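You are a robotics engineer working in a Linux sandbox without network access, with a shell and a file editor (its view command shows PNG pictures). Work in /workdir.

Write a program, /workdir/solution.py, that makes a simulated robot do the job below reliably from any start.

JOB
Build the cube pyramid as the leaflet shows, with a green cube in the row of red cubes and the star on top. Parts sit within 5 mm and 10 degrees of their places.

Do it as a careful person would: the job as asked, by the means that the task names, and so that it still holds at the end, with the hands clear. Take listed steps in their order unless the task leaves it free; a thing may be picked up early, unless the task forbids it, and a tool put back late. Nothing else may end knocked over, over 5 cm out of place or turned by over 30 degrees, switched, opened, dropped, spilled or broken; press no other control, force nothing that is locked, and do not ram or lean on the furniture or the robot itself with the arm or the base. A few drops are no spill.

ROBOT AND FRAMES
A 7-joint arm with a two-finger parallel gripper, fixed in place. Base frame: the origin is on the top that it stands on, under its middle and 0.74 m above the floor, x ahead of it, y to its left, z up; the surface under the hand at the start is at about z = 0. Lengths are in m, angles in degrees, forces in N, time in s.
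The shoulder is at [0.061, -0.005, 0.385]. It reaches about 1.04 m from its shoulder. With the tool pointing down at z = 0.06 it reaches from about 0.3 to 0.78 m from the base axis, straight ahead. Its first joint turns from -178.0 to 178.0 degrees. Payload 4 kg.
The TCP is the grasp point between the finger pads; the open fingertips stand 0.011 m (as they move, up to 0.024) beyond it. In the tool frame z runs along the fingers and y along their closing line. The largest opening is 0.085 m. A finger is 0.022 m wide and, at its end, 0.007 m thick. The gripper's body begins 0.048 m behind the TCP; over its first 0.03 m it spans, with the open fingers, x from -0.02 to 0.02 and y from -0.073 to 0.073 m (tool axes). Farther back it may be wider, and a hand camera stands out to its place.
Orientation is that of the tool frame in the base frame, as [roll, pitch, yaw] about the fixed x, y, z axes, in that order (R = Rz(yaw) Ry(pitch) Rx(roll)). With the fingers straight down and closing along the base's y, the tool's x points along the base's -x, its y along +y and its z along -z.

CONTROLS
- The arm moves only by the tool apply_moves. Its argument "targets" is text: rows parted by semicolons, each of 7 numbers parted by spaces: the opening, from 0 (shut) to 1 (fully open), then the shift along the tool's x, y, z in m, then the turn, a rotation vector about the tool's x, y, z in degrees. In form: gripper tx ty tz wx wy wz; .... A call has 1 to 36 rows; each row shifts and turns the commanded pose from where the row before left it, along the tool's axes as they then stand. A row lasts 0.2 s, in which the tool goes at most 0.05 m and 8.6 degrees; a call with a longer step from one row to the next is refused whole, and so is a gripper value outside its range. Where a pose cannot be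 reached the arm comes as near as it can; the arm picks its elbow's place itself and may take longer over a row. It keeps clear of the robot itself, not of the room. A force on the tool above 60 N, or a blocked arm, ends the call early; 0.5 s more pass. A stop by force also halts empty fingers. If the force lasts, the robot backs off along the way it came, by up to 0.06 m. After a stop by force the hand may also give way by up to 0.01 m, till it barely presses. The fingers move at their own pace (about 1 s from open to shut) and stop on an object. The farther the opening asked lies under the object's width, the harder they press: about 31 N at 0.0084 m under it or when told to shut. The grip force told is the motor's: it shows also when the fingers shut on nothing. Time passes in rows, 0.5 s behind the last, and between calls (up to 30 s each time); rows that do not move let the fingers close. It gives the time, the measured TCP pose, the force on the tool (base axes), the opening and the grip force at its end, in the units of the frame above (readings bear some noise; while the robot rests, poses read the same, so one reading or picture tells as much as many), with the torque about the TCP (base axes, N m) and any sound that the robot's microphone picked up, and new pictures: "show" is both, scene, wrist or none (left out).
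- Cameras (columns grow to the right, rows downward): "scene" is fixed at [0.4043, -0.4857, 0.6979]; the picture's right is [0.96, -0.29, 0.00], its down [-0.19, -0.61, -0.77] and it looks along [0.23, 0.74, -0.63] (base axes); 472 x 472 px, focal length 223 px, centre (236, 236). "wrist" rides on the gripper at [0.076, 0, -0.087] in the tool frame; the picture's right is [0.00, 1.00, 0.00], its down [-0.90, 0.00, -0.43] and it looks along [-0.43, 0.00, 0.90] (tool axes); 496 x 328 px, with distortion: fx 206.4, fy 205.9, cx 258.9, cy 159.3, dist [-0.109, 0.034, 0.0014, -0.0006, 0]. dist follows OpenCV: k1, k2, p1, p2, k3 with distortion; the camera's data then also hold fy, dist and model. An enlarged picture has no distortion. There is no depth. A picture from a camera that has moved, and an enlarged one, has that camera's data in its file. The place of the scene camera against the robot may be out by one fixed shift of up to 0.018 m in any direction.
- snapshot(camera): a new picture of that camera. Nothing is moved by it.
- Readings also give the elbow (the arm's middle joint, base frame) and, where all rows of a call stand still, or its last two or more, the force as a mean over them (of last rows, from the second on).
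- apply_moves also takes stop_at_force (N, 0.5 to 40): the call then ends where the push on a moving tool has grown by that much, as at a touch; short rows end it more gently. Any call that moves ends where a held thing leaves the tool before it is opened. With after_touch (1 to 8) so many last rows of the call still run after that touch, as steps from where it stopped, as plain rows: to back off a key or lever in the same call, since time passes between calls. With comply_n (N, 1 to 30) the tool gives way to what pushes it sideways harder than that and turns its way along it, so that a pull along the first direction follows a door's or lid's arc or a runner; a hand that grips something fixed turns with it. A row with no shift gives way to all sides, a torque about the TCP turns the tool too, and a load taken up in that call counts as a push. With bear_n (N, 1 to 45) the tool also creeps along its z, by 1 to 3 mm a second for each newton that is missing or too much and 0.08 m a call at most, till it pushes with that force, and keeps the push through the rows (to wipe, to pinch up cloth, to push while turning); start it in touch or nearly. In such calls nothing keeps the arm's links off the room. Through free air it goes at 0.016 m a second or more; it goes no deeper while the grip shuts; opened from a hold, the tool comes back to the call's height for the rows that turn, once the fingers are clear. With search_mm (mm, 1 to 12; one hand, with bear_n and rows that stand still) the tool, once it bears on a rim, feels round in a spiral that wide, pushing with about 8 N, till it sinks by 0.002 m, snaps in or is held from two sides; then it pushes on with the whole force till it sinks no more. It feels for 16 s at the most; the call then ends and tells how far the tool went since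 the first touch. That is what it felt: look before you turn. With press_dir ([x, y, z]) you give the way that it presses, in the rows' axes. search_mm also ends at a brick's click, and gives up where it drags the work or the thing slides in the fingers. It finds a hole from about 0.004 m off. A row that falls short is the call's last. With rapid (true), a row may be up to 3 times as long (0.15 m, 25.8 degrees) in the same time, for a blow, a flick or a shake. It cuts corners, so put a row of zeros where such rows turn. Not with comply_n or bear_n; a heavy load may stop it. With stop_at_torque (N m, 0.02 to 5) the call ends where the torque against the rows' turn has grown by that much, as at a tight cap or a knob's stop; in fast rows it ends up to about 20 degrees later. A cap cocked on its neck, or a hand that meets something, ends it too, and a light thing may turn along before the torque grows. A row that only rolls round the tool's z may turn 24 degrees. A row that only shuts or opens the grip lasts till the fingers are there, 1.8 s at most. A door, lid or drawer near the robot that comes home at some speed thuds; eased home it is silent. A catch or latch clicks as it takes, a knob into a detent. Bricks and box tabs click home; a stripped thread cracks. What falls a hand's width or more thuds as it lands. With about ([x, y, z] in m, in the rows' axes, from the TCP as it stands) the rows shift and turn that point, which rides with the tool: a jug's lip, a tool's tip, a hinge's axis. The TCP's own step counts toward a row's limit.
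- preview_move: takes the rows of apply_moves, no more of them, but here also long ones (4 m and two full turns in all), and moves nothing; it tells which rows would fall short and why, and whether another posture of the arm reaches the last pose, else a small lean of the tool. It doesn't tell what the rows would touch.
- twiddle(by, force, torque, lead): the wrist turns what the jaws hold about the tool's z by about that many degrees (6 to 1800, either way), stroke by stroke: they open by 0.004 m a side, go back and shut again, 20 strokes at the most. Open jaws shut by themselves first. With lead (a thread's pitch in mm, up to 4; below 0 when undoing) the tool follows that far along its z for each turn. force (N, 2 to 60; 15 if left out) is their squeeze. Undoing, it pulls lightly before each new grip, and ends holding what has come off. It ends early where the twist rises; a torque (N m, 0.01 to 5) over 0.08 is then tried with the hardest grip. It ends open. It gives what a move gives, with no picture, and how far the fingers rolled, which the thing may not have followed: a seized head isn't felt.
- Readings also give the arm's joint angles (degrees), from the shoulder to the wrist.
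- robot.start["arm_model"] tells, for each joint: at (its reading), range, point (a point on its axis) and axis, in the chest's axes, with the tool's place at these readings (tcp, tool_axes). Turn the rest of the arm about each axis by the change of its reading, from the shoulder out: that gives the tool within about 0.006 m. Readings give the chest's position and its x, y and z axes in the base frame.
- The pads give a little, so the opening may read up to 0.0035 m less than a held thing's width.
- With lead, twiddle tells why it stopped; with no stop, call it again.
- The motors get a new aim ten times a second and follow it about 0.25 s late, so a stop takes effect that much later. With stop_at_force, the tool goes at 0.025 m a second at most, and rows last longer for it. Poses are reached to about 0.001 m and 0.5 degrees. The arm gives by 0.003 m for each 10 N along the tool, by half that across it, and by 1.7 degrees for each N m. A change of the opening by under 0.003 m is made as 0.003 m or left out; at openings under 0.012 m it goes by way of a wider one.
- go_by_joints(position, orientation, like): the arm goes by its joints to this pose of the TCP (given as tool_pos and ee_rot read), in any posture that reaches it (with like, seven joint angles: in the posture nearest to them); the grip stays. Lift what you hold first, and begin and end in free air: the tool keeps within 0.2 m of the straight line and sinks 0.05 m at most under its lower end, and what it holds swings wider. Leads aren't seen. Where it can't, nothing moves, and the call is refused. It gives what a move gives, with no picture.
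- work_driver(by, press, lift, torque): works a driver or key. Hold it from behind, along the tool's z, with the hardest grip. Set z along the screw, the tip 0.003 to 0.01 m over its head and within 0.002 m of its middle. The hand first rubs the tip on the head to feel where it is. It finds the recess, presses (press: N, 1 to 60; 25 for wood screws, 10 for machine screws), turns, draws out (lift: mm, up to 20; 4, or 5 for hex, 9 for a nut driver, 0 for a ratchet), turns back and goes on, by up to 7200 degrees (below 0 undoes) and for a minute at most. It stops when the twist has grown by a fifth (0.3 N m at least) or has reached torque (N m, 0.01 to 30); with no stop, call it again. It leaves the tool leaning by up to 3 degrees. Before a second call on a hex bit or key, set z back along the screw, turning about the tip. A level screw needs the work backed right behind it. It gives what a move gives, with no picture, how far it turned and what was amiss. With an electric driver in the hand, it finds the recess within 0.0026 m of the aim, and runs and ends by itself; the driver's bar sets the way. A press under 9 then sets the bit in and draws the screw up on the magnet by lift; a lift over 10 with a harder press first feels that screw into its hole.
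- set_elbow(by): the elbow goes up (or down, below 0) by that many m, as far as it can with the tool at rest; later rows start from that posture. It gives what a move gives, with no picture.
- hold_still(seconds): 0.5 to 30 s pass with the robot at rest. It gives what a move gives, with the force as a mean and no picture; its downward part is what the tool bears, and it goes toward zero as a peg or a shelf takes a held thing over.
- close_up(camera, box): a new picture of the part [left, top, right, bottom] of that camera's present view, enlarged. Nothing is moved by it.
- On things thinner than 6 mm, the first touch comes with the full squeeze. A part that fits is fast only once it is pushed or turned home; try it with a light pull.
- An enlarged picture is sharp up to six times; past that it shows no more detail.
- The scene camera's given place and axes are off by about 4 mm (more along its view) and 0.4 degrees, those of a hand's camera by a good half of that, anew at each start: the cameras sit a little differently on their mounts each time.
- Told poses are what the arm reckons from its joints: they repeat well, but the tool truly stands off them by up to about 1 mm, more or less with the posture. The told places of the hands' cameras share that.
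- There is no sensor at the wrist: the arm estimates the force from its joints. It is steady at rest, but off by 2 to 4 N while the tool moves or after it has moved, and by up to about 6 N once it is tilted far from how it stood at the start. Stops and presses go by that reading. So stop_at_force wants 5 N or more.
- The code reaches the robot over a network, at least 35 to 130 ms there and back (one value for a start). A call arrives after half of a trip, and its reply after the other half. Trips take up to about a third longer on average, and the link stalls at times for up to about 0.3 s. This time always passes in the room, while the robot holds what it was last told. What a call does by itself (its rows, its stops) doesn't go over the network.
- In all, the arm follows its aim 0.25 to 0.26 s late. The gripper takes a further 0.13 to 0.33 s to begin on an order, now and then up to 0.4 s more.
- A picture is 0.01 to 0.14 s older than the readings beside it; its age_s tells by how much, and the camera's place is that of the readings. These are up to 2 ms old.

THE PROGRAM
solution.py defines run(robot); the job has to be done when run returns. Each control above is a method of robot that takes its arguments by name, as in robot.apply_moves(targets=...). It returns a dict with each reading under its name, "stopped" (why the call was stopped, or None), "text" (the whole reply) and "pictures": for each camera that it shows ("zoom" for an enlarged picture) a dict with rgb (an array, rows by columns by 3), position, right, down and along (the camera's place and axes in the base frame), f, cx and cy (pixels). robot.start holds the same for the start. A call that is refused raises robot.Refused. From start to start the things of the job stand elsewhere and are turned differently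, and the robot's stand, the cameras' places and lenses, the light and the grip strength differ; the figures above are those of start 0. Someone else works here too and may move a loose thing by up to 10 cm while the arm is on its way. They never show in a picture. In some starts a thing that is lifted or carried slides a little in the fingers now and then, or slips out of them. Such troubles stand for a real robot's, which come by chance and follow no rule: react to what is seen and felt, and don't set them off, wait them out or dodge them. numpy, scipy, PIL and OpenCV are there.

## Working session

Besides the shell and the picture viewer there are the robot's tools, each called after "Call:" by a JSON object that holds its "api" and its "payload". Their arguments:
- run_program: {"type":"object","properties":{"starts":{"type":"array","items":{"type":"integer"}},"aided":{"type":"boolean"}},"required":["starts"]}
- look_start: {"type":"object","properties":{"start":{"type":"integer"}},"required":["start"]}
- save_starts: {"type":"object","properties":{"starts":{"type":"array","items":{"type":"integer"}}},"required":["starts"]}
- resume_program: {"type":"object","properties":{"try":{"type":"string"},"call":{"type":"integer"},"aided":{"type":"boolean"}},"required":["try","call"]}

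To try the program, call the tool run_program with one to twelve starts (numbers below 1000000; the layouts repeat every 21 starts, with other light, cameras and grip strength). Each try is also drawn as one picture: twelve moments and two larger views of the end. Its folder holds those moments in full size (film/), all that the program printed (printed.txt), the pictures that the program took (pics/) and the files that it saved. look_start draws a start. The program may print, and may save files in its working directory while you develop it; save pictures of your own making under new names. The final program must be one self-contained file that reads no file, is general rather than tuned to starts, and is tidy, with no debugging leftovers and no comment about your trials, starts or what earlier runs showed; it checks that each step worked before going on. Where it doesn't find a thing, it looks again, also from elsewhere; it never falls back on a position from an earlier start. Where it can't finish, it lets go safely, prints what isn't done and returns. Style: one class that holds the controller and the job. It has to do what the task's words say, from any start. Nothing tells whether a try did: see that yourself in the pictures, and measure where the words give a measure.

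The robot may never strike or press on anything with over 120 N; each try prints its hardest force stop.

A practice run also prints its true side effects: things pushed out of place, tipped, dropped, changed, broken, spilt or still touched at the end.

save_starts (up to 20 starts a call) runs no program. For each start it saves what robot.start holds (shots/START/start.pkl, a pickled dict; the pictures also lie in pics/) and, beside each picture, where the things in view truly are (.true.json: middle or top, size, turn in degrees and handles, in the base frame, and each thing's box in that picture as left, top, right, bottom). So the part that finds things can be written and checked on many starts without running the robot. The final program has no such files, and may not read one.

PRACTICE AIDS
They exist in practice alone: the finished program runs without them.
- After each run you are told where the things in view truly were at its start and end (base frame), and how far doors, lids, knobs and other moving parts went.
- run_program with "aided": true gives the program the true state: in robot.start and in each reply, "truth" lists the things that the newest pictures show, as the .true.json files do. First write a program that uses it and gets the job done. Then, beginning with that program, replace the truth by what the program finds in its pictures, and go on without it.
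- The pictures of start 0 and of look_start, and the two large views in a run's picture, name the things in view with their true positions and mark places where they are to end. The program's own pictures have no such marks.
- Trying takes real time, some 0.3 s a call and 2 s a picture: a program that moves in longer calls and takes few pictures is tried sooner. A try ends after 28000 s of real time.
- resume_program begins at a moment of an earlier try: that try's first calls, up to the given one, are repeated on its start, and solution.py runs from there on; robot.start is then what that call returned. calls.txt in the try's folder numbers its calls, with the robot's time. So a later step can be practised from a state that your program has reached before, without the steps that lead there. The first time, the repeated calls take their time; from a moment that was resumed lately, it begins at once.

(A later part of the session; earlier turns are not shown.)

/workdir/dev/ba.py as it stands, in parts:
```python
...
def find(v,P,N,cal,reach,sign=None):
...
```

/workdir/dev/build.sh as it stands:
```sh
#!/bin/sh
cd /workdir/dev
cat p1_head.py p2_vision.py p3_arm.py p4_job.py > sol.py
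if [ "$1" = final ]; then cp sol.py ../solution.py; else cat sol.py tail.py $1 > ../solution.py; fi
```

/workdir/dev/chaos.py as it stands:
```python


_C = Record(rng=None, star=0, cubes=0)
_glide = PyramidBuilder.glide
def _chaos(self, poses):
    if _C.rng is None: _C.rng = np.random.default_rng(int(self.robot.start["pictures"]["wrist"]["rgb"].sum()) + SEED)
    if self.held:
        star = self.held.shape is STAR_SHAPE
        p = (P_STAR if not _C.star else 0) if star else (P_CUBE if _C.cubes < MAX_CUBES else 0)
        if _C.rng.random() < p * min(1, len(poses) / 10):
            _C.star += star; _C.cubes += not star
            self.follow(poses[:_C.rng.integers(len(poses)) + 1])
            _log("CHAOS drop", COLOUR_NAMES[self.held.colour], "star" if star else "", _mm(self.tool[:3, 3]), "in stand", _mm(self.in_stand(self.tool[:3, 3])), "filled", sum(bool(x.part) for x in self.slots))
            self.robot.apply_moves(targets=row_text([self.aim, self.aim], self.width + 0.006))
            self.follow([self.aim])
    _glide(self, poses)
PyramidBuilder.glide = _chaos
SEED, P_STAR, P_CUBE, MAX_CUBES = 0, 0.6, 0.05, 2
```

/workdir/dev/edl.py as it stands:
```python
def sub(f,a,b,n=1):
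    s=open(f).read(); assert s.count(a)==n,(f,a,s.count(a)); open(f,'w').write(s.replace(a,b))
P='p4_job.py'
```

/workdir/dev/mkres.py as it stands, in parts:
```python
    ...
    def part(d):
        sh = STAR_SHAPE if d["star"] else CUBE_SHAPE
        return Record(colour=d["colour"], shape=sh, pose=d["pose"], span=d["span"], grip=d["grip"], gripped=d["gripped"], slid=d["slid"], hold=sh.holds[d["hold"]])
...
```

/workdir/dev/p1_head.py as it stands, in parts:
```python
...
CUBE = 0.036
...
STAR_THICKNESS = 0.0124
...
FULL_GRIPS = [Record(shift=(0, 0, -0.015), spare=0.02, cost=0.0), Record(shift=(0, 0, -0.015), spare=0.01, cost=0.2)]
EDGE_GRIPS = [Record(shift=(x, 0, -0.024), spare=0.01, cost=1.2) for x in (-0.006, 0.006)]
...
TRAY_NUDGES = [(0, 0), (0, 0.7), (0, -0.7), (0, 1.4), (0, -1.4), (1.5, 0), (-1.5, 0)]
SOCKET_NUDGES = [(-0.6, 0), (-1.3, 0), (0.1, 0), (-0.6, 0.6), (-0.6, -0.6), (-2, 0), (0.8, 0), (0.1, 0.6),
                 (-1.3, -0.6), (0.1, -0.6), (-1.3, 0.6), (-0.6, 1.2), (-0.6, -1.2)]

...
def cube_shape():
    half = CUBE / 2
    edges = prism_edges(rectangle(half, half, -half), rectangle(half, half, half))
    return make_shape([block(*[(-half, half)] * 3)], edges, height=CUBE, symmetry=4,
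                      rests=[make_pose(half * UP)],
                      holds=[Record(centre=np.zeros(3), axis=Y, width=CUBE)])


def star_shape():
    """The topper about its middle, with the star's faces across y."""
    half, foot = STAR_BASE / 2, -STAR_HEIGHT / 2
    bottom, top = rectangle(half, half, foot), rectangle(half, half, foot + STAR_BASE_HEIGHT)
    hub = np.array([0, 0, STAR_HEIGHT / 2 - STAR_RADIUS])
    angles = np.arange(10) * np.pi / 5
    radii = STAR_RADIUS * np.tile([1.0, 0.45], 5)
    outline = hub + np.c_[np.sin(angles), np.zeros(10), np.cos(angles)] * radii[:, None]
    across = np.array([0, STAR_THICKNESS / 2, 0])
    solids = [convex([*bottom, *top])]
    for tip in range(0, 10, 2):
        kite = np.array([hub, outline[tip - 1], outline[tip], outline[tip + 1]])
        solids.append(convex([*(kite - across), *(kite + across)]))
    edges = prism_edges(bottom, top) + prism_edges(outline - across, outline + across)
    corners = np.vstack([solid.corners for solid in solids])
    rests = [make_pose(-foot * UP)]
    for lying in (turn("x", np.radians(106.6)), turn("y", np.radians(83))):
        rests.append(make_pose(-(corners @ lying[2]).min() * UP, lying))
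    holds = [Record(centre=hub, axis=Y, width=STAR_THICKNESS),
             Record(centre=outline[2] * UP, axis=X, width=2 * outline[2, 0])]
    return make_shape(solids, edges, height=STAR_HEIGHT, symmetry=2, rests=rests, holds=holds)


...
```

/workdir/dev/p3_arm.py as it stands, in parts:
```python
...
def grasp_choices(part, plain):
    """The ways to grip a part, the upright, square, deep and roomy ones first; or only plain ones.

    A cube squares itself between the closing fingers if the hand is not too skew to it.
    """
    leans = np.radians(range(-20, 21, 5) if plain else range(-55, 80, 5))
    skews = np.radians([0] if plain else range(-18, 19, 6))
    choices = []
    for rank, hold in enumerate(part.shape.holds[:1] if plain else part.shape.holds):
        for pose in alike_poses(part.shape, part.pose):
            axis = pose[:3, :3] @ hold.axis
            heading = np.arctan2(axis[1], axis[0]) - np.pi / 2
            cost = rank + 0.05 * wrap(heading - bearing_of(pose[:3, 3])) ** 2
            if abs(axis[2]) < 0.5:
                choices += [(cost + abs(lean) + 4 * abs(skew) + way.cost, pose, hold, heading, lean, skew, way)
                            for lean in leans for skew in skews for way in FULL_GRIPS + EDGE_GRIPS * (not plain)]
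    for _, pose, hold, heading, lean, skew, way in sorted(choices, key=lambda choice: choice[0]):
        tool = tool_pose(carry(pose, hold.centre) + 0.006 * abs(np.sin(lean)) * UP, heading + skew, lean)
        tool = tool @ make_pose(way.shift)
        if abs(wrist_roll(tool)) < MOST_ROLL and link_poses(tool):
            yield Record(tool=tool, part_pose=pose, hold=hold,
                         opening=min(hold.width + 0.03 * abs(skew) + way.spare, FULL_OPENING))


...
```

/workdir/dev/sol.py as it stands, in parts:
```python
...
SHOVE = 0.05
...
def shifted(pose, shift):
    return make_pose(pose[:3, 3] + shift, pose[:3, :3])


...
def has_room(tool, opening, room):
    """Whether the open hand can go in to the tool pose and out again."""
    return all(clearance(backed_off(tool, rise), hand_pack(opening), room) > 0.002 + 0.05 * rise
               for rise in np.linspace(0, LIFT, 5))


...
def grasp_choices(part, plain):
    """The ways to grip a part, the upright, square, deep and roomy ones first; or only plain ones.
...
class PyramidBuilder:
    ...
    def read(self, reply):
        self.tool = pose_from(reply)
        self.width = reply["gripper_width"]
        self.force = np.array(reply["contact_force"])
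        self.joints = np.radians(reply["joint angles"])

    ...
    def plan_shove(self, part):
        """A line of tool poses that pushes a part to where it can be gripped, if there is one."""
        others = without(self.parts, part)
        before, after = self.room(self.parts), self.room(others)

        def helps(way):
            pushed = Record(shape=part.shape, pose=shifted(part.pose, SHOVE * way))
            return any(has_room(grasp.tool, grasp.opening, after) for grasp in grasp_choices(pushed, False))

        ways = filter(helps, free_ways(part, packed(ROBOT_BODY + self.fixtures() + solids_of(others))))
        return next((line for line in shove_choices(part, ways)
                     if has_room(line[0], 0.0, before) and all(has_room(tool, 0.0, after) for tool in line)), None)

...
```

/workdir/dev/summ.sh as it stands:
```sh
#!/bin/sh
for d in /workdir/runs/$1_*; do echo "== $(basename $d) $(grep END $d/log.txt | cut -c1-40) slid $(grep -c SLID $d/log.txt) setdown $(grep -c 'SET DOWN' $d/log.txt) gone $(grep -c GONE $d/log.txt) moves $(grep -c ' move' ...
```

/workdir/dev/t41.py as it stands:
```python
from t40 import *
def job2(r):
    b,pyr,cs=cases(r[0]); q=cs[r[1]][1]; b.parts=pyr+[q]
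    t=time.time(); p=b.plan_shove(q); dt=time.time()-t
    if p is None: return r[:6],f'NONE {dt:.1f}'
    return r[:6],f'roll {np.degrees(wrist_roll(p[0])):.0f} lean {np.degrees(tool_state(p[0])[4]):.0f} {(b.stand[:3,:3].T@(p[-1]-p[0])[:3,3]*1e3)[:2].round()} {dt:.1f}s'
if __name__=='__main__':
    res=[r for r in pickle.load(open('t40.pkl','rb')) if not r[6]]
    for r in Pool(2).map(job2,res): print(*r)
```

```bash
cd /workdir/dev; cat > t42.py <<'E'
import glob,re,sys
for d in sorted(glob.glob('/workdir/runs/*/log.txt')):
    if d.split('/')[3][:3]<sys.argv[1]: continue
    t=open(d).read(); i=t.rfind('PLACE star')
    if i<0: continue
    seg=t[i:]; j=len(re.findall('lower JAM',seg)); ok=re.findall(r'lower ok to -1.0 at (\[.*?\])',seg)
    hd=re.findall(r'move \d+ F \[.*?\] \[(.*?),',seg)
    print(d.split('/')[3],'jams',j,'cube jams',len(re.findall('lower JAM',t[:t.find('PLACE star')])),'final',ok[-1:] ,'heading',hd[-1:])
E
python3 t42.py 015
```

```text
015_start1 jams 2 cube jams 0 final ['[-0.5, 0.1, -0.2]'] heading ['0.6']
015_start10 jams 0 cube jams 0 final ['[0.3, 0.1, -0.6]'] heading ['45.3']
015_start3 jams 2 cube jams 0 final ['[-1.0, 0.9, -0.7]'] heading ['-0.1']
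015_start4 jams 1 cube jams 0 final ['[0.5, 0.2, -0.4]'] heading ['-0.8']
015_start5 jams 0 cube jams 1 final ['[-0.5, 0.3, -0.8]'] heading ['0.6']
015_start6 jams 0 cube jams 0 final ['[0.1, -0.0, -0.4]'] heading ['-0.2']
015_start7 jams 2 cube jams 0 final ['[-0.6, -0.0, -0.6]'] heading ['0.7']
015_start9 jams 2 cube jams 0 final ['[-0.7, 0.3, -0.5]'] heading ['-0.0']
016_start11 jams 0 cube jams 0 final ['[-0.3, -0.9, -0.3]'] heading ['44.9']
016_start12 jams 0 cube jams 0 final ['[-0.4, -0.1, -0.2]'] heading ['0.6']
016_start13 jams 0 cube jams 0 final ['[-0.4, -0.6, -0.6]'] heading ['45.1']
016_start14 jams 0 cube jams 1 final ['[-0.5, 0.2, -0.6]'] heading ['-0.1']
016_start15 jams 0 cube jams 0 final ['[-0.1, -0.2, -0.6]'] heading ['0.8']
016_start16 jams 0 cube jams 0 final ['[-0.2, -0.1, -0.8]'] heading ['-43.9']
016_start18 jams 0 cube jams 0 final ['[-0.3, 0.1, -0.4]'] heading ['0.0']
016_start19 jams 0 cube jams 1 final ['[-0.1, 0.2, -0.2]'] heading ['-90.1']
016_start20 jams 0 cube jams 1 final ['[-0.2, -0.1, -0.5]'] heading ['44.9']
016_start23 jams 0 cube jams 0 final ['[0.0, 0.1, -0.7]'] heading ['-44.3']
016_start29 jams 0 cube jams 1 final ['[-0.3, 0.1, -0.3]'] heading ['45.4']
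018_start14 jams 0 cube jams 0 final ['[-0.8, 0.4, -0.7]'] heading ['-0.5']
018_start17 jams 0 cube jams 0 final ['[-0.6, 0.1, -0.5]'] heading ['45.2']
018_start2 jams 0 cube jams 0 final [] heading []
018_start38 jams 0 cube jams 0 final ['[-0.8, -0.1, -1.2]'] heading ['44.8']
018_start8 jams 0 cube jams 0 final ['[0.2, -0.2, 0.0]'] heading ['44.6']
019_start13 jams 0 cube jams 2 final ['[0.1, -0.1, -0.7]'] heading ['45.2']
019_start2 jams 3 cube jams 0 final ['[-0.3, 0.3, -0.2]'] heading ['-44.1']
019_start34 jams 0 cube jams 0 final ['[-0.3, -0.1, -0.4]'] heading ['45.6']
020_start0 jams 13 cube jams 0 final [] heading ['-3.3']
020_start1 jams 0 cube jams 0 final ['[-0.8, -0.5, -0.3]'] heading ['0.2']
020_start3 jams 0 cube jams 0 final [] heading []
020_start4 jams 0 cube jams 0 final ['[-0.9, 0.1, -0.4]'] heading ['0.7']
020_start5 jams 0 cube jams 0 final ['[-0.9, -0.1, -0.2]'] heading ['0.5']
020_start6 jams 0 cube jams 1 final ['[-1.0, 0.1, -0.4]'] heading ['0.5']
020_start7 jams 5 cube jams 0 final ['[-1.6, 0.4, -0.4]'] heading ['0.4']
020_start9 jams 0 cube jams 1 final ['[0.0, -0.4, -0.4]'] heading ['-0.3']
021_start3 jams 6 cube jams 0 final ['[1.2, -0.0, -0.4]'] heading ['-0.5']
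```

```bash
cd /workdir/dev; cat > ed3.py <<'E'
from edl import *
sub('p1_head.py','axis=Y, width=CUBE)])','axis=Y, width=CUBE, flat=True)])')
sub('p1_head.py','''axis=Y, width=STAR_THICKNESS),''','''axis=Y, width=STAR_THICKNESS, flat=True),''')
sub('p1_head.py','''axis=X, width=2 * outline[2, 0])]''','''axis=X, width=2 * outline[2, 0], flat=False)]''')
sub('p1_head.py','''SOCKET_NUDGES = [(-0.6, 0), (-1.3, 0), (0.1, 0), (-0.6, 0.6), (-0.6, -0.6), (-2, 0), (0.8, 0), (0.1, 0.6),
                 (-1.3, -0.6), (0.1, -0.6), (-1.3, 0.6), (-0.6, 1.2), (-0.6, -1.2)]''','''SOCKET_NUDGES = [(-0.6, 0), (0.1, 0), (-1.3, 0), (-0.6, 0.6), (-0.6, -0.6), (0.8, 0), (-2, 0),
                 (0.1, 0.6), (-1.3, -0.6), (0.1, -0.6), (-1.3, 0.6), (-0.6, 1.2), (-0.6, -1.2),
                 (1.5, 0), (0.8, 0.6), (0.8, -0.6)]''')
sub('p3_arm.py','''    A cube squares itself between the closing fingers if the hand is not too skew to it.
    """
    leans = np.radians(range(-20, 21, 5) if plain else range(-55, 80, 5))
    skews = np.radians([0] if plain else range(-18, 19, 6))
    choices = []
    for rank, hold in enumerate(part.shape.holds[:1] if plain else part.shape.holds):
''','''    Flat faces square themselves between the closing fingers if the hand is not too skew to them.
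    """
    leans = np.radians(range(-20, 21, 5) if plain else range(-55, 80, 5))
    choices = []
    for rank, hold in enumerate(part.shape.holds[:1] if plain else part.shape.holds):
        free = hold.flat and not plain
        skews, ways = np.radians(range(-18, 19, 6) if free else [0]), FULL_GRIPS + EDGE_GRIPS * free
''')
sub('p3_arm.py','''                            for lean in leans for skew in skews for way in FULL_GRIPS + EDGE_GRIPS * (not plain)]''','''                            for lean, skew, way in itertools.product(leans, skews, ways)]''')
E
python3 ed3.py && ./build.sh && python3 t40.py | head -1 && python3 t41.py | cut -c1-140 | sed 's/np.int64//' | awk '{print}' | grep -c NONE;  python3 t41.py | sed 's/np.int64//' | grep NONE
```

```text
294 fail 46 time 2.4
19
(0, 2, True, (1), [0.145, 0.2], [0.128, -0.03]) NONE 0.4
(0, 11, True, (1), [0.118, 0.198], [0.101, -0.031]) NONE 0.5
(3, 9, True, (1), [-0.156, 0.299], [-0.247, 0.067]) NONE 0.8
(7, 5, True, (1), [-0.104, 0.015], [-0.033, -0.208]) NONE 0.5
(8, 9, False, (0), [0.201, 0.275], [0.247, 0.039]) NONE 1.8
(9, 1, False, (0), [0.243, 0.241], [0.242, 0.022]) NONE 2.4
(9, 9, True, (2), [0.248, 0.25], [0.246, 0.031]) NONE 0.8
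(10, 8, True, (0), [0.205, 0.289], [0.256, 0.072]) NONE 1.4
(10, 12, True, (1), [0.201, 0.258], [0.253, 0.04]) NONE 0.2
(11, 7, True, (2), [0.24, 0.253], [0.242, 0.023]) NONE 1.4
(12, 6, True, (1), [0.218, 0.188], [0.256, -0.036]) NONE 0.1
(14, 11, True, (2), [0.203, 0.237], [0.248, 0.061]) NONE 2.9
(15, 6, True, (2), [0.212, 0.26], [0.242, 0.034]) NONE 1.3
(16, 0, True, (2), [0.002, 0.185], [-0.0, -0.021]) NONE 0.5
(16, 1, True, (1), [-0.17, 0.178], [-0.171, -0.031]) NONE 0.9
(16, 4, True, (2), [-0.247, -0.115], [-0.245, -0.324]) NONE 1.1
(17, 7, False, (0), [-0.193, 0.274], [-0.248, 0.07]) NONE 5.9
(18, 10, False, (0), [0.201, 0.25], [0.237, 0.041]) NONE 2.2
(19, 1, True, (1), [-0.102, -0.027], [-0.115, -0.232]) NONE 0.3
```

```bash
cd /workdir/dev; cat > ed4.py <<'E'
from edl import *
sub(P,'''            pushed = Record(shape=part.shape, pose=shifted(part.pose, SHOVE * way))
            return any(has_room(grasp.tool, grasp.opening, after) for grasp in grasp_choices(pushed, False))
''','''            pushed = [Record(shape=part.shape, pose=shifted(part.pose, count * SHOVE * way)) for count in (1, 2, 3)]
            return any(has_room(grasp.tool, grasp.opening, after)
                       for there in pushed for grasp in grasp_choices(there, False))
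''')
sub(P,'''pushes a part to where it can be gripped''','''pushes a part toward where it can be gripped''')
E
python3 ed4.py && ./build.sh && python3 t41.py | sed 's/np.int64//' > o41.txt; grep -c . o41.txt; grep -c NONE o41.txt; grep -E "NONE|^\((0, 2|0, 11|7, 5|16, 1|19, 1)," o41.txt
```

```text
46
13
(0, 2, True, (1), [0.145, 0.2], [0.128, -0.03]) roll -30 lean 0 [-58. -16.] 0.4s
(0, 11, True, (1), [0.118, 0.198], [0.101, -0.031]) roll -30 lean 0 [ 58. -15.] 0.5s
(7, 5, True, (1), [-0.104, 0.015], [-0.033, -0.208]) roll -114 lean 40 [-42. -42.] 0.8s
(8, 9, False, (0), [0.201, 0.275], [0.247, 0.039]) NONE 3.8
(9, 1, False, (0), [0.243, 0.241], [0.242, 0.022]) NONE 3.2
(9, 9, True, (2), [0.248, 0.25], [0.246, 0.031]) NONE 4.0
(10, 8, True, (0), [0.205, 0.289], [0.256, 0.072]) NONE 5.2
(10, 12, True, (1), [0.201, 0.258], [0.253, 0.04]) NONE 0.8
(11, 7, True, (2), [0.24, 0.253], [0.242, 0.023]) NONE 2.5
(12, 6, True, (1), [0.218, 0.188], [0.256, -0.036]) NONE 0.3
(14, 11, True, (2), [0.203, 0.237], [0.248, 0.061]) NONE 6.3
(15, 6, True, (2), [0.212, 0.26], [0.242, 0.034]) NONE 3.7
(16, 0, True, (2), [0.002, 0.185], [-0.0, -0.021]) NONE 0.6
(16, 1, True, (1), [-0.17, 0.178], [-0.171, -0.031]) roll -60 lean 0 [-58. -16.] 0.2s
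(16, 4, True, (2), [-0.247, -0.115], [-0.245, -0.324]) NONE 1.2
(17, 7, False, (0), [-0.193, 0.274], [-0.248, 0.07]) NONE 20.5
(18, 10, False, (0), [0.201, 0.25], [0.237, 0.041]) NONE 6.7
(19, 1, True, (1), [-0.102, -0.027], [-0.115, -0.232]) roll 108 lean 20 [-52.  30.] 0.5s
```

```bash
cd /workdir/dev; sed -i '$ s/.*/SEED, P_STAR, P_CUBE, MAX_CUBES = 1, 0.75, 0.04, 2/' chaos.py; ./build.sh chaos.py; sed -i 's/TROUBLE|PREVIEW|NOT SEEN|CHAOS|UNWIND/TROUBLE|PREVIEW|NOT SEEN|CHAOS|UNWIND|SHOVE/; s/| cut -c1-110/| grep -v "slipped out" | cut -c1-110/' summ.sh
```

```text
(no output)
```

Call:
{"api": "run_program", "payload": {"starts": [0,8,10,11,12,14,15,16]}}

```text
start 0: the program ran to its end; ended at 580 s after 406 calls; force stops 0; side effects: none; picture: runs/022_start0/film.png
truly, at the start (base frame, m): cube middle [0.431, 0.265, 0.018], turned 153.0 degrees; cube middle [0.388, 0.171, 0.018], turned -90.0 degrees; cube middle [0.767, -0.028, 0.018], turned -53.0 degrees; cube middle [0.466, 0.188, 0.018], turned 99.0 degrees; cube middle [0.593, -0.088, 0.018], turned -75.0 degrees; cube middle [0.426, -0.076, 0.018], turned -164.0 degrees; cube middle [0.56, 0.249, 0.018], turned 165.0 degrees; cube middle [0.578, 0.132, 0.018], turned -49.0 degrees; cube middle [0.8, 0.041, 0.018], turned 131.0 degrees; cube middle [0.667, 0.162, 0.018], turned -3.0 degrees; cube middle [0.282, 0.165, 0.018], turned 38.0 degrees; cube middle [0.154, 0.159, 0.018], turned 152.0 degrees; cube middle [0.577, 0.017, 0.018], turned -164.0 degrees; cube middle [0.415, 0.036, 0.018], turned 55.0 degrees; cube middle [0.243, 0.235, 0.018], turned 5.0 degrees; star topper middle [0.776, 0.138, 0.032], turned -159.0 degrees
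truly, at the end (base frame, m): cube middle [0.498, 0.099, 0.054], turned 90.0 degrees; cube middle [0.422, 0.1, 0.054], turned -180.0 degrees; cube middle [0.479, 0.1, 0.162], turned -90.0 degrees; cube middle [0.385, 0.1, 0.054], turned 90.0 degrees; cube middle [0.442, 0.101, 0.162], turned -89.0 degrees; cube middle [0.479, 0.101, 0.09], turned -179.0 degrees; cube middle [0.442, 0.1, 0.09], turned -179.0 degrees; cube middle [0.405, 0.101, 0.09], turned -89.0 degrees; cube middle [0.46, 0.101, 0.198], turned 91.0 degrees; cube middle [0.423, 0.1, 0.126], turned -90.0 degrees; cube middle [0.517, 0.101, 0.09], turned 0.0 degrees; cube middle [0.499, 0.101, 0.126], turned -179.0 degrees; cube middle [0.534, 0.1, 0.054], turned -180.0 degrees; cube middle [0.46, 0.1, 0.054], turned 1.0 degrees; cube middle [0.461, 0.101, 0.126], turned -89.0 degrees; star topper middle [0.46, 0.101, 0.239], turned -179.0 degrees
Setback: the part slipped out of the fingers.
Setback: the part slipped out of the fingers.
The pyramid stands, with the star on top.

start 8: the program ran to its end; ended at 509 s after 380 calls; force stops 0; side effects: none; picture: runs/022_start8/film.png
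truly, at the start (base frame, m): cube middle [0.545, 0.053, 0.018], turned -41.0 degrees; cube middle [0.479, 0.149, 0.018], turned -171.0 degrees; cube middle [0.705, 0.46, 0.018], turned 135.0 degrees; cube middle [0.558, 0.376, 0.018], turned -101.0 degrees; cube middle [0.543, 0.472, 0.018], turned 112.0 degrees; cube middle [0.337, 0.012, 0.018], turned -44.0 degrees; cube middle [0.503, 0.423, 0.018], turned 117.0 degrees; cube middle [0.162, 0.068, 0.018], turned 162.0 degrees; cube middle [0.562, 0.236, 0.018], turned -33.0 degrees; cube middle [0.612, 0.291, 0.018], turned 95.0 degrees; cube middle [0.365, 0.243, 0.018], turned -91.0 degrees; cube middle [0.263, 0.092, 0.018], turned 50.0 degrees; cube middle [0.681, 0.322, 0.018], turned 48.0 degrees; cube middle [0.325, 0.318, 0.018], turned -175.0 degrees; cube middle [0.45, 0.336, 0.018], turned -170.0 degrees; star topper middle [0.515, 0.657, 0.032], turned 39.0 degrees
truly, at the end (base frame, m): cube middle [0.52, 0.307, 0.054], turned -45.0 degrees; cube middle [0.414, 0.202, 0.054], turned -135.0 degrees; cube middle [0.466, 0.253, 0.198], turned 135.0 degrees; cube middle [0.44, 0.227, 0.054], turned -135.0 degrees; cube middle [0.454, 0.241, 0.162], turned 135.0 degrees; cube middle [0.48, 0.267, 0.162], turned -45.0 degrees; cube middle [0.454, 0.241, 0.09], turned 136.0 degrees; cube middle [0.467, 0.255, 0.126], turned -134.0 degrees; cube middle [0.427, 0.214, 0.09], turned 46.0 degrees; cube middle [0.507, 0.294, 0.09], turned 135.0 degrees; cube middle [0.48, 0.268, 0.09], turned -45.0 degrees; cube middle [0.493, 0.281, 0.126], turned 45.0 degrees; cube middle [0.494, 0.282, 0.054], turned 45.0 degrees; cube middle [0.441, 0.228, 0.126], turned -135.0 degrees; cube middle [0.467, 0.253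, 0.054], turned 135.0 degrees; star topper middle [0.466, 0.253, 0.239], turned 45.0 degrees
Setback: the part slipped out of the fingers.
The pyramid stands, with the star on top.

start 10: the program ran to its end; ended at 221 s after 117 calls; force stops 0; side effects: ct star is still touched; picture: runs/022_start10/film.png
truly, at the start (base frame, m): cube middle [0.088, 0.304, 0.018], turned 131.0 degrees; cube middle [0.17, 0.294, 0.018], turned 37.0 degrees; cube middle [0.441, 0.682, 0.018], turned 32.0 degrees; cube middle [0.371, 0.348, 0.018], turned -117.0 degrees; cube middle [0.453, 0.6, 0.018], turned -17.0 degrees; cube middle [0.009, 0.298, 0.018], turned 15.0 degrees; cube middle [0.224, 0.618, 0.018], turned -157.0 degrees; cube middle [0.254, 0.332, 0.018], turned -109.0 degrees; cube middle [0.547, 0.694, 0.018], turned 143.0 degrees; cube middle [0.28, 0.671, 0.018], turned -49.0 degrees; cube middle [0.028, 0.392, 0.018], turned -94.0 degrees; cube middle [0.15, 0.43, 0.018], turned -7.0 degrees; cube middle [0.509, 0.524, 0.018], turned -143.0 degrees; cube middle [0.136, 0.351, 0.018], turned -109.0 degrees; cube middle [0.353, 0.419, 0.018], turned 81.0 degrees; star topper middle [0.3, 0.793, 0.032], turned 1.0 degrees
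truly, at the end (base frame, m): cube middle [0.088, 0.304, 0.018], turned 131.0 degrees; cube middle [0.17, 0.294, 0.018], turned 37.0 degrees; cube middle [0.441, 0.682, 0.018], turned 32.0 degrees; cube middle [0.371, 0.348, 0.018], turned -117.0 degrees; cube middle [0.202, 0.414, 0.054], turned 45.0 degrees; cube middle [0.009, 0.298, 0.018], turned 15.0 degrees; cube middle [0.224, 0.618, 0.018], turned -157.0 degrees; cube middle [0.254, 0.332, 0.018], turned -109.0 degrees; cube middle [0.466, 0.431, 0.018], turned 137.0 degrees; cube middle [0.28, 0.671, 0.018], turned -49.0 degrees; cube middle [0.028, 0.392, 0.018], turned -94.0 degrees; cube middle [0.15, 0.43, 0.018], turned -7.0 degrees; cube middle [0.509, 0.524, 0.018], turned -143.0 degrees; cube middle [0.136, 0.351, 0.018], turned -109.0 degrees; cube middle [0.353, 0.419, 0.018], turned 81.0 degrees; star topper middle [0.421, 0.43, 0.09], turned 94.0 degrees
Setback: the part slipped out of the fingers.
Setback: the spot on the table is taken.
Setback: the spot on the table is taken.
Setback: the spot on the table is taken.
Setback: the spot on the table is taken.
Setback: the spot on the table is taken.
Setback: the spot on the table is taken.
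Setback: the spot on the table is taken.
Setback: the spot on the table is taken.
Setback: the spot on the table is taken.
Setback: the spot on the table is taken.
Setback: the spot on the table is taken.
Not done: red cube 2 of row 1, red cube 5 of row 1, red cube 4 of row 1, green cube 3 of row 1, green cube 1 of row 2, yellow cube 2 of row 2, green cube 3 of row 2, green cube 4 of row 2, green cube 1 of row 3, green cube 2 of row 3, blue cube 3 of row 3, red cube 1 of row 4, green cube 2 of row 4, green cube 1 of row 5, star

start 11: the program ran to its end; ended at 574 s after 396 calls; force stops 0; side effects: none; picture: runs/022_start11/film.png
truly, at the start (base frame, m): cube middle [0.781, 0.351, 0.018], turned 144.0 degrees; cube middle [0.729, 0.26, 0.018], turned 23.0 degrees; cube middle [0.473, -0.194, 0.018], turned 146.0 degrees; cube middle [0.511, 0.32, 0.018], turned 71.0 degrees; cube middle [0.269, -0.045, 0.018], turned -46.0 degrees; cube middle [0.879, 0.267, 0.018], turned -175.0 degrees; cube middle [0.373, 0.237, 0.018], turned 94.0 degrees; cube middle [0.599, 0.039, 0.018], turned -162.0 degrees; cube middle [0.448, 0.057, 0.018], turned -109.0 degrees; cube middle [0.451, 0.27, 0.018], turned -20.0 degrees; cube middle [0.649, 0.1, 0.018], turned 156.0 degrees; cube middle [0.714, 0.17, 0.018], turned -78.0 degrees; cube middle [0.325, -0.173, 0.018], turned -163.0 degrees; cube middle [0.604, 0.309, 0.018], turned 22.0 degrees; cube middle [0.6, 0.136, 0.018], turned -120.0 degrees; star topper middle [0.355, 0.091, 0.032], turned 11.0 degrees
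truly, at the end (base frame, m): cube middle [0.471, 0.117, 0.054], turned 135.0 degrees; cube middle [0.55, 0.197, 0.054], turned 45.0 degrees; cube middle [0.523, 0.17, 0.198], turned -135.0 degrees; cube middle [0.576, 0.223, 0.054], turned 45.0 degrees; cube middle [0.496, 0.143, 0.054], turned 45.0 degrees; cube middle [0.51, 0.157, 0.162], turned -45.0 degrees; cube middle [0.536, 0.184, 0.09], turned 136.0 degrees; cube middle [0.549, 0.197, 0.126], turned -135.0 degrees; cube middle [0.51, 0.157, 0.09], turned -135.0 degrees; cube middle [0.563, 0.21, 0.09], turned -45.0 degrees; cube middle [0.484, 0.13, 0.09], turned -135.0 degrees; cube middle [0.496, 0.144, 0.126], turned -45.0 degrees; cube middle [0.536, 0.183, 0.162], turned -45.0 degrees; cube middle [0.524, 0.171, 0.126], turned 45.0 degrees; cube middle [0.523, 0.17, 0.054], turned -45.0 degrees; star topper middle [0.523, 0.17, 0.239], turned 45.0 degrees
Setback: the spot on the table is taken.
Setback: the spot on the table is taken.
Setback: the spot on the table is taken.
Setback: the part slipped out of the fingers.
Setback: the part slipped out of the fingers.
The pyramid stands, with the star on top.

start 12: the program ran to its end; ended at 1385 s after 1020 calls; force stops 0; side effects: none; picture: runs/022_start12/film.png
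truly, at the start (base frame, m): cube middle [0.146, 0.284, 0.018], turned 106.0 degrees; cube middle [0.228, 0.31, 0.018], turned 2.0 degrees; cube middle [0.829, 0.347, 0.018], turned 168.0 degrees; cube middle [0.362, 0.091, 0.018], turned -7.0 degrees; cube middle [0.845, 0.272, 0.018], turned -122.0 degrees; cube middle [0.384, 0.154, 0.018], turned -140.0 degrees; cube middle [0.572, 0.387, 0.018], turned 40.0 degrees; cube middle [0.186, 0.215, 0.018], turned -168.0 degrees; cube middle [0.759, 0.269, 0.018], turned 10.0 degrees; cube middle [0.685, 0.102, 0.018], turned 70.0 degrees; cube middle [0.067, 0.371, 0.018], turned -18.0 degrees; cube middle [0.402, 0.384, 0.018], turned 114.0 degrees; cube middle [0.594, 0.139, 0.018], turned 0.0 degrees; cube middle [0.468, 0.353, 0.018], turned -139.0 degrees; cube middle [0.514, 0.083, 0.018], turned -80.0 degrees; star topper middle [0.647, 0.271, 0.032], turned -55.0 degrees
truly, at the end (base frame, m): cube middle [0.442, 0.253, 0.162], turned 0.0 degrees; cube middle [0.498, 0.251, 0.054], turned -90.0 degrees; cube middle [0.519, 0.25, 0.09], turned 179.0 degrees; cube middle [0.422, 0.251, 0.054], turned -90.0 degrees; cube middle [0.534, 0.25, 0.054], turned -180.0 degrees; cube middle [0.404, 0.251, 0.09], turned -179.0 degrees; cube middle [0.442, 0.251, 0.09], turned 0.0 degrees; cube middle [0.462, 0.252, 0.126], turned 179.0 degrees; cube middle [0.479, 0.25, 0.162], turned 0.0 degrees; cube middle [0.424, 0.252, 0.126], turned 91.0 degrees; cube middle [0.46, 0.25, 0.198], turned -89.0 degrees; cube middle [0.503, 0.251, 0.126], turned 87.0 degrees; cube middle [0.386, 0.25, 0.054], turned -90.0 degrees; cube middle [0.461, 0.251, 0.054], turned 180.0 degrees; cube middle [0.481, 0.251, 0.09],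 turned -91.0 degrees; star topper middle [0.46, 0.25, 0.239], turned 1.0 degrees
Setback: the part slipped out of the fingers.
Setback: no part can be had for the star.
Setback: the star does not go into its place.
Setback: the star does not go into its place.
Setback: the star does not go into its place.
Setback: the star does not go into its place.
Setback: the star does not go into its place.
The pyramid stands, with the star on top.

start 14: the program ran to its end; ended at 540 s after 368 calls; force stops 0; side effects: none; picture: runs/022_start14/film.png
truly, at the start (base frame, m): cube middle [0.332, 0.092, 0.018], turned 16.0 degrees; cube middle [0.185, -0.034, 0.018], turned -96.0 degrees; cube middle [0.822, 0.054, 0.018], turned -153.0 degrees; cube middle [0.397, 0.117, 0.018], turned 160.0 degrees; cube middle [0.394, 0.007, 0.018], turned -141.0 degrees; cube middle [0.486, 0.155, 0.018], turned -84.0 degrees; cube middle [0.639, 0.102, 0.018], turned -88.0 degrees; cube middle [0.263, 0.191, 0.018], turned 65.0 degrees; cube middle [0.566, 0.137, 0.018], turned -137.0 degrees; cube middle [0.713, -0.049, 0.018], turned -113.0 degrees; cube middle [0.487, -0.056, 0.018], turned 4.0 degrees; cube middle [0.47, -0.123, 0.018], turned 76.0 degrees; cube middle [0.567, -0.104, 0.018], turned 179.0 degrees; cube middle [0.602, 0.003, 0.018], turned -151.0 degrees; cube middle [0.334, -0.111, 0.018], turned 163.0 degrees; star topper middle [0.884, -0.039, 0.032], turned -116.0 degrees
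truly, at the end (base frame, m): cube middle [0.491, 0.05, 0.162], turned 0.0 degrees; cube middle [0.436, 0.051, 0.054], turned -90.0 degrees; cube middle [0.51, 0.05, 0.198], turned -180.0 degrees; cube middle [0.584, 0.05, 0.054], turned -180.0 degrees; cube middle [0.473, 0.05, 0.054], turned 180.0 degrees; cube middle [0.529, 0.05, 0.09], turned -90.0 degrees; cube middle [0.491, 0.05, 0.09], turned -90.0 degrees; cube middle [0.529, 0.05, 0.162], turned 0.0 degrees; cube middle [0.511, 0.05, 0.054], turned -180.0 degrees; cube middle [0.472, 0.05, 0.126], turned -180.0 degrees; cube middle [0.566, 0.05, 0.09], turned 0.0 degrees; cube middle [0.548, 0.05, 0.126], turned 91.0 degrees; cube middle [0.548, 0.05, 0.054], turned -180.0 degrees; cube middle [0.454, 0.05, 0.09], turned -90.0 degrees; cube middle [0.51, 0.05, 0.126], turned -180.0 degrees; star topper middle [0.51, 0.05, 0.239], turned 0.0 degrees
Setback: the part slipped out of the fingers.
The pyramid stands, with the star on top.

start 15: the program ran to its end; ended at 596 s after 417 calls; force stops 0; side effects: none; picture: runs/022_start15/film.png
truly, at the start (base frame, m): cube middle [0.352, 0.018, 0.018], turned 2.0 degrees; cube middle [0.332, 0.305, 0.018], turned -91.0 degrees; cube middle [0.686, 0.344, 0.018], turned -118.0 degrees; cube middle [0.408, 0.211, 0.018], turned -78.0 degrees; cube middle [0.381, 0.081, 0.018], turned 117.0 degrees; cube middle [0.487, 0.224, 0.018], turned -14.0 degrees; cube middle [0.233, 0.228, 0.018], turned -44.0 degrees; cube middle [0.598, 0.179, 0.018], turned -114.0 degrees; cube middle [0.799, 0.234, 0.018], turned -145.0 degrees; cube middle [0.277, 0.161, 0.018], turned 136.0 degrees; cube middle [0.277, 0.045, 0.018], turned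 -39.0 degrees; cube middle [0.552, -0.048, 0.018], turned 33.0 degrees; cube middle [0.314, 0.239, 0.018], turned 175.0 degrees; cube middle [0.151, 0.21, 0.018], turned 137.0 degrees; star topper middle [0.578, 0.07, 0.032], turned -144.0 degrees
truly, at the end (base frame, m): cube middle [0.372, 0.15, 0.054], turned 0.0 degrees; cube middle [0.391, 0.15, 0.162], turned -89.0 degrees; cube middle [0.373, 0.15, 0.126], turned -179.0 degrees; cube middle [0.448, 0.15, 0.054], turned -180.0 degrees; cube middle [0.336, 0.15, 0.054], turned 180.0 degrees; cube middle [0.41, 0.15, 0.054], turned -180.0 degrees; cube middle [0.392, 0.15, 0.09], turned -90.0 degrees; cube middle [0.43, 0.15, 0.162], turned -90.0 degrees; cube middle [0.41, 0.15, 0.126], turned -90.0 degrees; cube middle [0.41, 0.15, 0.198], turned -179.0 degrees; cube middle [0.429, 0.151, 0.09], turned -180.0 degrees; cube middle [0.448, 0.15, 0.126], turned -1.0 degrees; cube middle [0.484, 0.15, 0.054], turned 0.0 degrees; cube middle [0.354, 0.15, 0.09], turned 90.0 degrees; cube middle [0.467, 0.15, 0.09], turned 90.0 degrees; star topper middle [0.41, 0.15, 0.239], turned 1.0 degrees
Setback: the part slipped out of the fingers.
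Setback: the part slipped out of the fingers.
Setback: the part slipped out of the fingers.
The pyramid stands, with the star on top.

start 16: the program ran to its end; ended at 506 s after 359 calls; force stops 0; side effects: none; picture: runs/022_start16/film.png
truly, at the start (base frame, m): cube middle [0.191, 0.207, 0.018], turned 157.0 degrees; cube middle [0.264, -0.13, 0.018], turned 125.0 degrees; cube middle [0.478, -0.067, 0.018], turned 158.0 degrees; cube middle [0.28, -0.407, 0.018], turned 179.0 degrees; cube middle [0.51, -0.436, 0.018], turned -117.0 degrees; cube middle [0.271, 0.125, 0.018], turned -84.0 degrees; cube middle [0.44, -0.121, 0.018], turned 156.0 degrees; cube middle [0.535, -0.196, 0.018], turned -11.0 degrees; cube middle [0.358, -0.307, 0.018], turned -41.0 degrees; cube middle [0.588, -0.356, 0.018], turned 125.0 degrees; cube middle [0.34, 0.007, 0.018], turned 72.0 degrees; cube middle [0.342, -0.224, 0.018], turned 110.0 degrees; cube middle [0.603, -0.259, 0.018], turned 85.0 degrees; cube middle [0.409, -0.379, 0.018], turned 60.0 degrees; cube middle [0.245, -0.049, 0.018], turned 7.0 degrees; star topper middle [0.692, -0.276, 0.032], turned -133.0 degrees
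truly, at the end (base frame, m): cube middle [0.383, -0.171, 0.162], turned 45.0 degrees; cube middle [0.343, -0.131, 0.054], turned 135.0 degrees; cube middle [0.409, -0.197, 0.09], turned 134.0 degrees; cube middle [0.448, -0.237, 0.054], turned -135.0 degrees; cube middle [0.423, -0.211, 0.054], turned -135.0 degrees; cube middle [0.396, -0.184, 0.198], turned -135.0 degrees; cube middle [0.383, -0.171, 0.09], turned 45.0 degrees; cube middle [0.357, -0.145, 0.09], turned -45.0 degrees; cube middle [0.396, -0.184, 0.054], turned -45.0 degrees; cube middle [0.41, -0.198, 0.162], turned 135.0 degrees; cube middle [0.37, -0.157, 0.126], turned 45.0 degrees; cube middle [0.422, -0.21, 0.126], turned -135.0 degrees; cube middle [0.369, -0.157, 0.054], turned 44.0 degrees; cube middle [0.436, -0.224, 0.09], turned 45.0 degrees; cube middle [0.397, -0.184, 0.126], turned -45.0 degrees; star topper middle [0.397, -0.184, 0.239], turned 136.0 degrees
Setback: the part slipped out of the fingers.
The pyramid stands, with the star on top.
```

```bash
cd /workdir/dev; grep -vE "^\[[0-9]+ [0-9]+s\]  move" /workdir/runs/022_start10/log.txt | cut -c1-170 | sed -n '/CHAOS/,$p' | head -24; echo; grep -vE "^\[[0-9]+ [0-9]+s\]  move" /workdir/runs/022_start11/log.txt | cut -c1-170 | grep -B6 -A3 "is taken" | head -30
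```

```text
[30 49s] CHAOS drop yellow star [361.6, 630.4, 139.4] in stand [191.8, 41.0, 139.4] filled 0
[32 52s] TROUBLE in follow the part slipped out of the fingers
[32 52s] SEARCH missing 1
[35 55s]   MOVED red@[456.6, 597.5, 20.1] yaw 72.6 tilt 8.6 4.1
[35 55s]   NEW yellow*@[425.0, 622.4, 31.5] yaw 56.8 tilt 0.0
[35 55s] REVIEW []
[35 55s]   reviewed []
[35 55s] PICK green@[546.7, 692.6, 18.0] yaw 51.6 tilt 0.0 for None
[42 67s] SET DOWN
[45 70s]   grip [-0.6, 0.0, 17.2] change [0.0, 0.0, 0.0] [0. 0. 0.] share 1.0 24 free [-0.3, 0.2, 17.2] 0.2 
[45 70s]   GONE green@[433.7, 678.3, 18.0] yaw 38.1 tilt 0.0
[45 70s]   GONE yellow*@[425.0, 622.4, 31.5] yaw 56.8 tilt 0.0
[45 70s]   NEW green@[441.3, 677.4, 18.0] yaw 26.5 tilt 0.0
[45 70s]   NEW yellow*@[430.8, 629.9, 17.1] yaw 130.8 tilt 107.3
[46 70s]   grip [-0.6, 0.0, 17.2] change [0.0, 0.0, 0.0] [0. 0. 0.] share 1.0 24 free [-0.2, 0.1, 17.3] 1.1 
[51 79s]   RELEASED seen [124.3, -174.7, 18.0] 2.3 tilt 0.0 span 0.21 filled 0
[51 79s] PICK red@[458.3, 596.3, 18.0] yaw 71.5 tilt 0.0 for None
[58 92s] PLACE red cube 1 of row 1
[61 95s]   grip [-1.0, 0.0, 18.5] change [-0.8, 0.0, 3.4] [-0.   2.1 -0.1] share 0.92 42 free [-1.0, 0.0, 18.5] 0.0 SLID
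[61 95s]   rim 0.87 83 mount [1.0, 1.5, -2.2] [-4.2, -1.5, -1.3] stand [254.6, 466.1] 44.79
[63 97s]   grip [-0.7, 0.0, 18.0] change [0.2, -0.0, -0.5] [-0.  -0.8 -0. ] share 0.93 38 free [-0.6, -0.1, 17.8] 0.8 SLID
[63 97s]   rim 0.97 76 mount [1.2, 1.5, -2.1] [-4.0, -1.9, -1.8] stand [254.8, 465.9] 44.81
[66 102s]   lower ok to 9.5 at [-0.4, 0.1, 9.5] in stand [-72.1, 0.4, 63.5] f [0.7, -1.4, 2.4] [0.07, 0.17, 0.05]
[67 102s]   grip [-0.6, -0.0, 18.0] change [0.1, -0.0, 0.1] [ 0.   1.2 -0. ] share 0.97 44 free [-0.6, -0.1, 18.0] 0.2 SLID

[21 34s]   NEW green@[471.4, -195.9, 18.0] yaw 58.6 tilt 0.0
[21 34s]   NEW yellow@[372.2, 235.3, 18.0] yaw 90.6 tilt 0.0
[21 34s]   NEW red@[326.1, -174.3, 18.0] yaw 13.4 tilt 0.0
[21 34s] PICK green@[877.4, 266.0, 18.0] yaw 6.7 tilt 0.0 for None
[28 51s] SET DOWN
[31 54s]   grip [-1.6, 0.0, 17.5] change [0.0, 0.0, 0.0] [0. 0. 0.] share 1.0 24 free [-1.7, -0.5, 17.7] 1.6 
[31 54s] TROUBLE in set_down the spot on the table is taken
[31 54s] SET DOWN
[34 57s]   grip [-1.6, 0.0, 17.5] change [0.0, 0.0, 0.0] [0. 0. 0.] share 0.92 22 free [-1.4, -0.4, 17.7] 0.3 
[34 57s] TROUBLE in set_down the spot on the table is taken
[34 57s] SET DOWN
[37 59s]   grip [-1.6, 0.0, 17.5] change [0.0, 0.0, 0.0] [0. 0. 0.] share 1.0 24 free [-1.3, -0.4, 17.7] 0.2 
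[37 59s] TROUBLE in set_down the spot on the table is taken
[37 59s] SET DOWN
[40 66s]   grip [-1.6, 0.0, 17.5] change [0.0, 0.0, 0.0] [0. 0. 0.] share 1.0 24 free [-1.4, -0.4, 17.8] 0.1 
[41 66s]   grip [-1.6, 0.0, 17.5] change [0.0, 0.0, 0.0] [0. 0. 0.] share 1.0 24 free [-1.3, -0.4, 17.9] 0.3 
```

```bash
cd /workdir/dev; grep -vE "^\[[0-9]+ [0-9]+s\]  move|  grip|lower|STOPPED| rim" /workdir/runs/022_start12/log.txt | cut -c1-150 | sed -n '/CHAOS drop yellow star/,$p' | grep -v final | head -90
```

```text
[356 495s] CHAOS drop yellow star [459.6, 309.5, 280.4] in stand [-0.2, 59.7, 280.4] filled 15
[358 497s] TROUBLE in follow the part slipped out of the fingers
[358 497s] SEARCH missing 1
[361 501s]   NEW yellow@[465.5, 414.6, 18.0] yaw 1.9 tilt 0.0
[400 570s] REVIEW [[0.1, 0.8]]
[403 573s]   reviewed [[-0.2, 0.7]]
[403 573s] FREE UP star
[403 573s] TROUBLE in free_up no part can be had for the star
[404 575s] SEARCH missing 1
[407 578s]   GONE yellow@[465.5, 414.6, 18.0] yaw 1.9 tilt 0.0
[407 578s]   NEW yellow*@[469.7, 405.6, 12.6] yaw 5.4 tilt 105.7
[407 578s] REVIEW [[-0.2, 0.7]]
[410 582s]   reviewed [[-0.1, 0.8]]
[410 582s] PICK yellow*@[469.7, 405.6, 12.6] yaw 5.4 tilt 105.7 for None
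[417 594s] SET DOWN
[426 614s]   RELEASED seen [199.5, -24.3, 12.1] 21.1 tilt 104.6 span 0.19 filled 15
[426 614s] PICK yellow*@[659.3, 225.6, 12.1] yaw 111.1 tilt 104.6 for None
[433 626s] SET DOWN
[442 648s]   RELEASED seen [-0.4, -125.4, 31.5] 17.5 tilt 0.0 span 0.18 filled 15
[442 648s] PICK yellow*@[459.4, 124.4, 31.5] yaw 107.5 tilt 0.0 for star
[449 661s] PLACE star
[531 750s] TROUBLE in place the star does not go into its place
[532 752s] SET DOWN
[541 766s]   RELEASED seen [1.3, -124.6, 31.5] 17.1 tilt 0.0 span 0.2 filled 15
[541 766s] REVIEW [[-0.0, 0.8]]
[544 769s]   reviewed [[0.3, 1.7]]
[544 769s] PICK yellow*@[461.3, 125.3, 31.5] yaw 17.2 tilt 0.0 for star
[551 781s] PLACE star
[635 867s] TROUBLE in place the star does not go into its place
[636 869s] SET DOWN
[645 883s]   RELEASED seen [0.4, -125.3, 31.5] 17.2 tilt 0.0 span 0.2 filled 15
[645 883s] REVIEW [[0.2, 1.7]]
[648 886s]   reviewed [[-0.1, 2.5]]
[648 886s] PICK yellow*@[460.5, 124.6, 31.5] yaw 17.3 tilt 0.0 for star
[655 898s] PLACE star
[730 1001s] TROUBLE in place the star does not go into its place
[731 1003s] SET DOWN
[740 1017s]   RELEASED seen [0.7, -124.7, 31.5] 16.6 tilt 0.0 span 0.2 filled 15
[740 1017s] REVIEW [[-0.1, 2.5]]
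[743 1021s]   reviewed [[0.4, 3.2]]
[743 1021s] PICK yellow*@[460.8, 125.2, 31.5] yaw 16.7 tilt 0.0 for star
[750 1032s] PLACE star
[830 1150s] TROUBLE in place the star does not go into its place
[831 1152s] SET DOWN
[840 1163s]   RELEASED seen [0.9, -124.6, 31.5] 17.2 tilt 0.0 span 0.2 filled 15
[840 1163s] REVIEW [[0.3, 3.2]]
[843 1166s]   reviewed [[1.5, 4.3]]
[843 1166s] PICK yellow*@[461.1, 125.2, 31.5] yaw 17.4 tilt 0.0 for star
[850 1178s] PLACE star
[926 1265s] TROUBLE in place the star does not go into its place
[927 1267s] SET DOWN
[936 1278s]   RELEASED seen [0.3, -124.2, 31.5] 17.2 tilt 0.0 span 0.2 filled 15
[936 1278s] REVIEW [[1.5, 4.3]]
[939 1282s]   MOVED green@[483.3, 252.9, 162.0] yaw -1.1 tilt 0.0 4.5
[945 1287s]   reviewed [[38.5, -0.4], [-17.8, 0.3]]
[945 1287s] PICK green@[461.3, 254.5, 198.0] yaw 1.9 tilt 0.0 for green cube 2 of row 4
[952 1300s] SET DOWN
[961 1311s]   RELEASED seen [125.6, -124.2, 18.0] 14.2 tilt 0.0 span 0.2 filled 13
[961 1311s] PICK green@[483.8, 252.7, 162.0] yaw -2.0 tilt 0.0 for green cube 2 of row 4
[968 1323s] PLACE green cube 2 of row 4
[979 1334s]   RELEASED seen [17.5, 0.7, 162.0] -0.1 tilt 0.0 span 0.2 filled 14
[979 1334s] PICK green@[585.7, 125.9, 18.0] yaw 14.3 tilt 0.0 for green cube 1 of row 5
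[986 1346s] PLACE green cube 1 of row 5
[996 1357s]   RELEASED seen [-0.1, -0.3, 198.0] 0.5 tilt 0.0 span 0.2 filled 15
[996 1357s] PICK yellow*@[458.6, 125.3, 31.5] yaw 17.0 tilt 0.0 for star
[1003 1369s] PLACE star
[1017 1383s]   RELEASED seen [0.7, -0.2, 239.5] 0.3 tilt 0.0 span 0.2 filled 16
[1020 1385s] END real 1833 cpu 165
[1020 1385s] STAND 0.45991145073684264 0.24984923774256196 0.0021182661171497146 mount [1.7, -2.0, -3.6] [-3.1, -2.5, -1.3] stand [459.9, 249.8] 0.12
```

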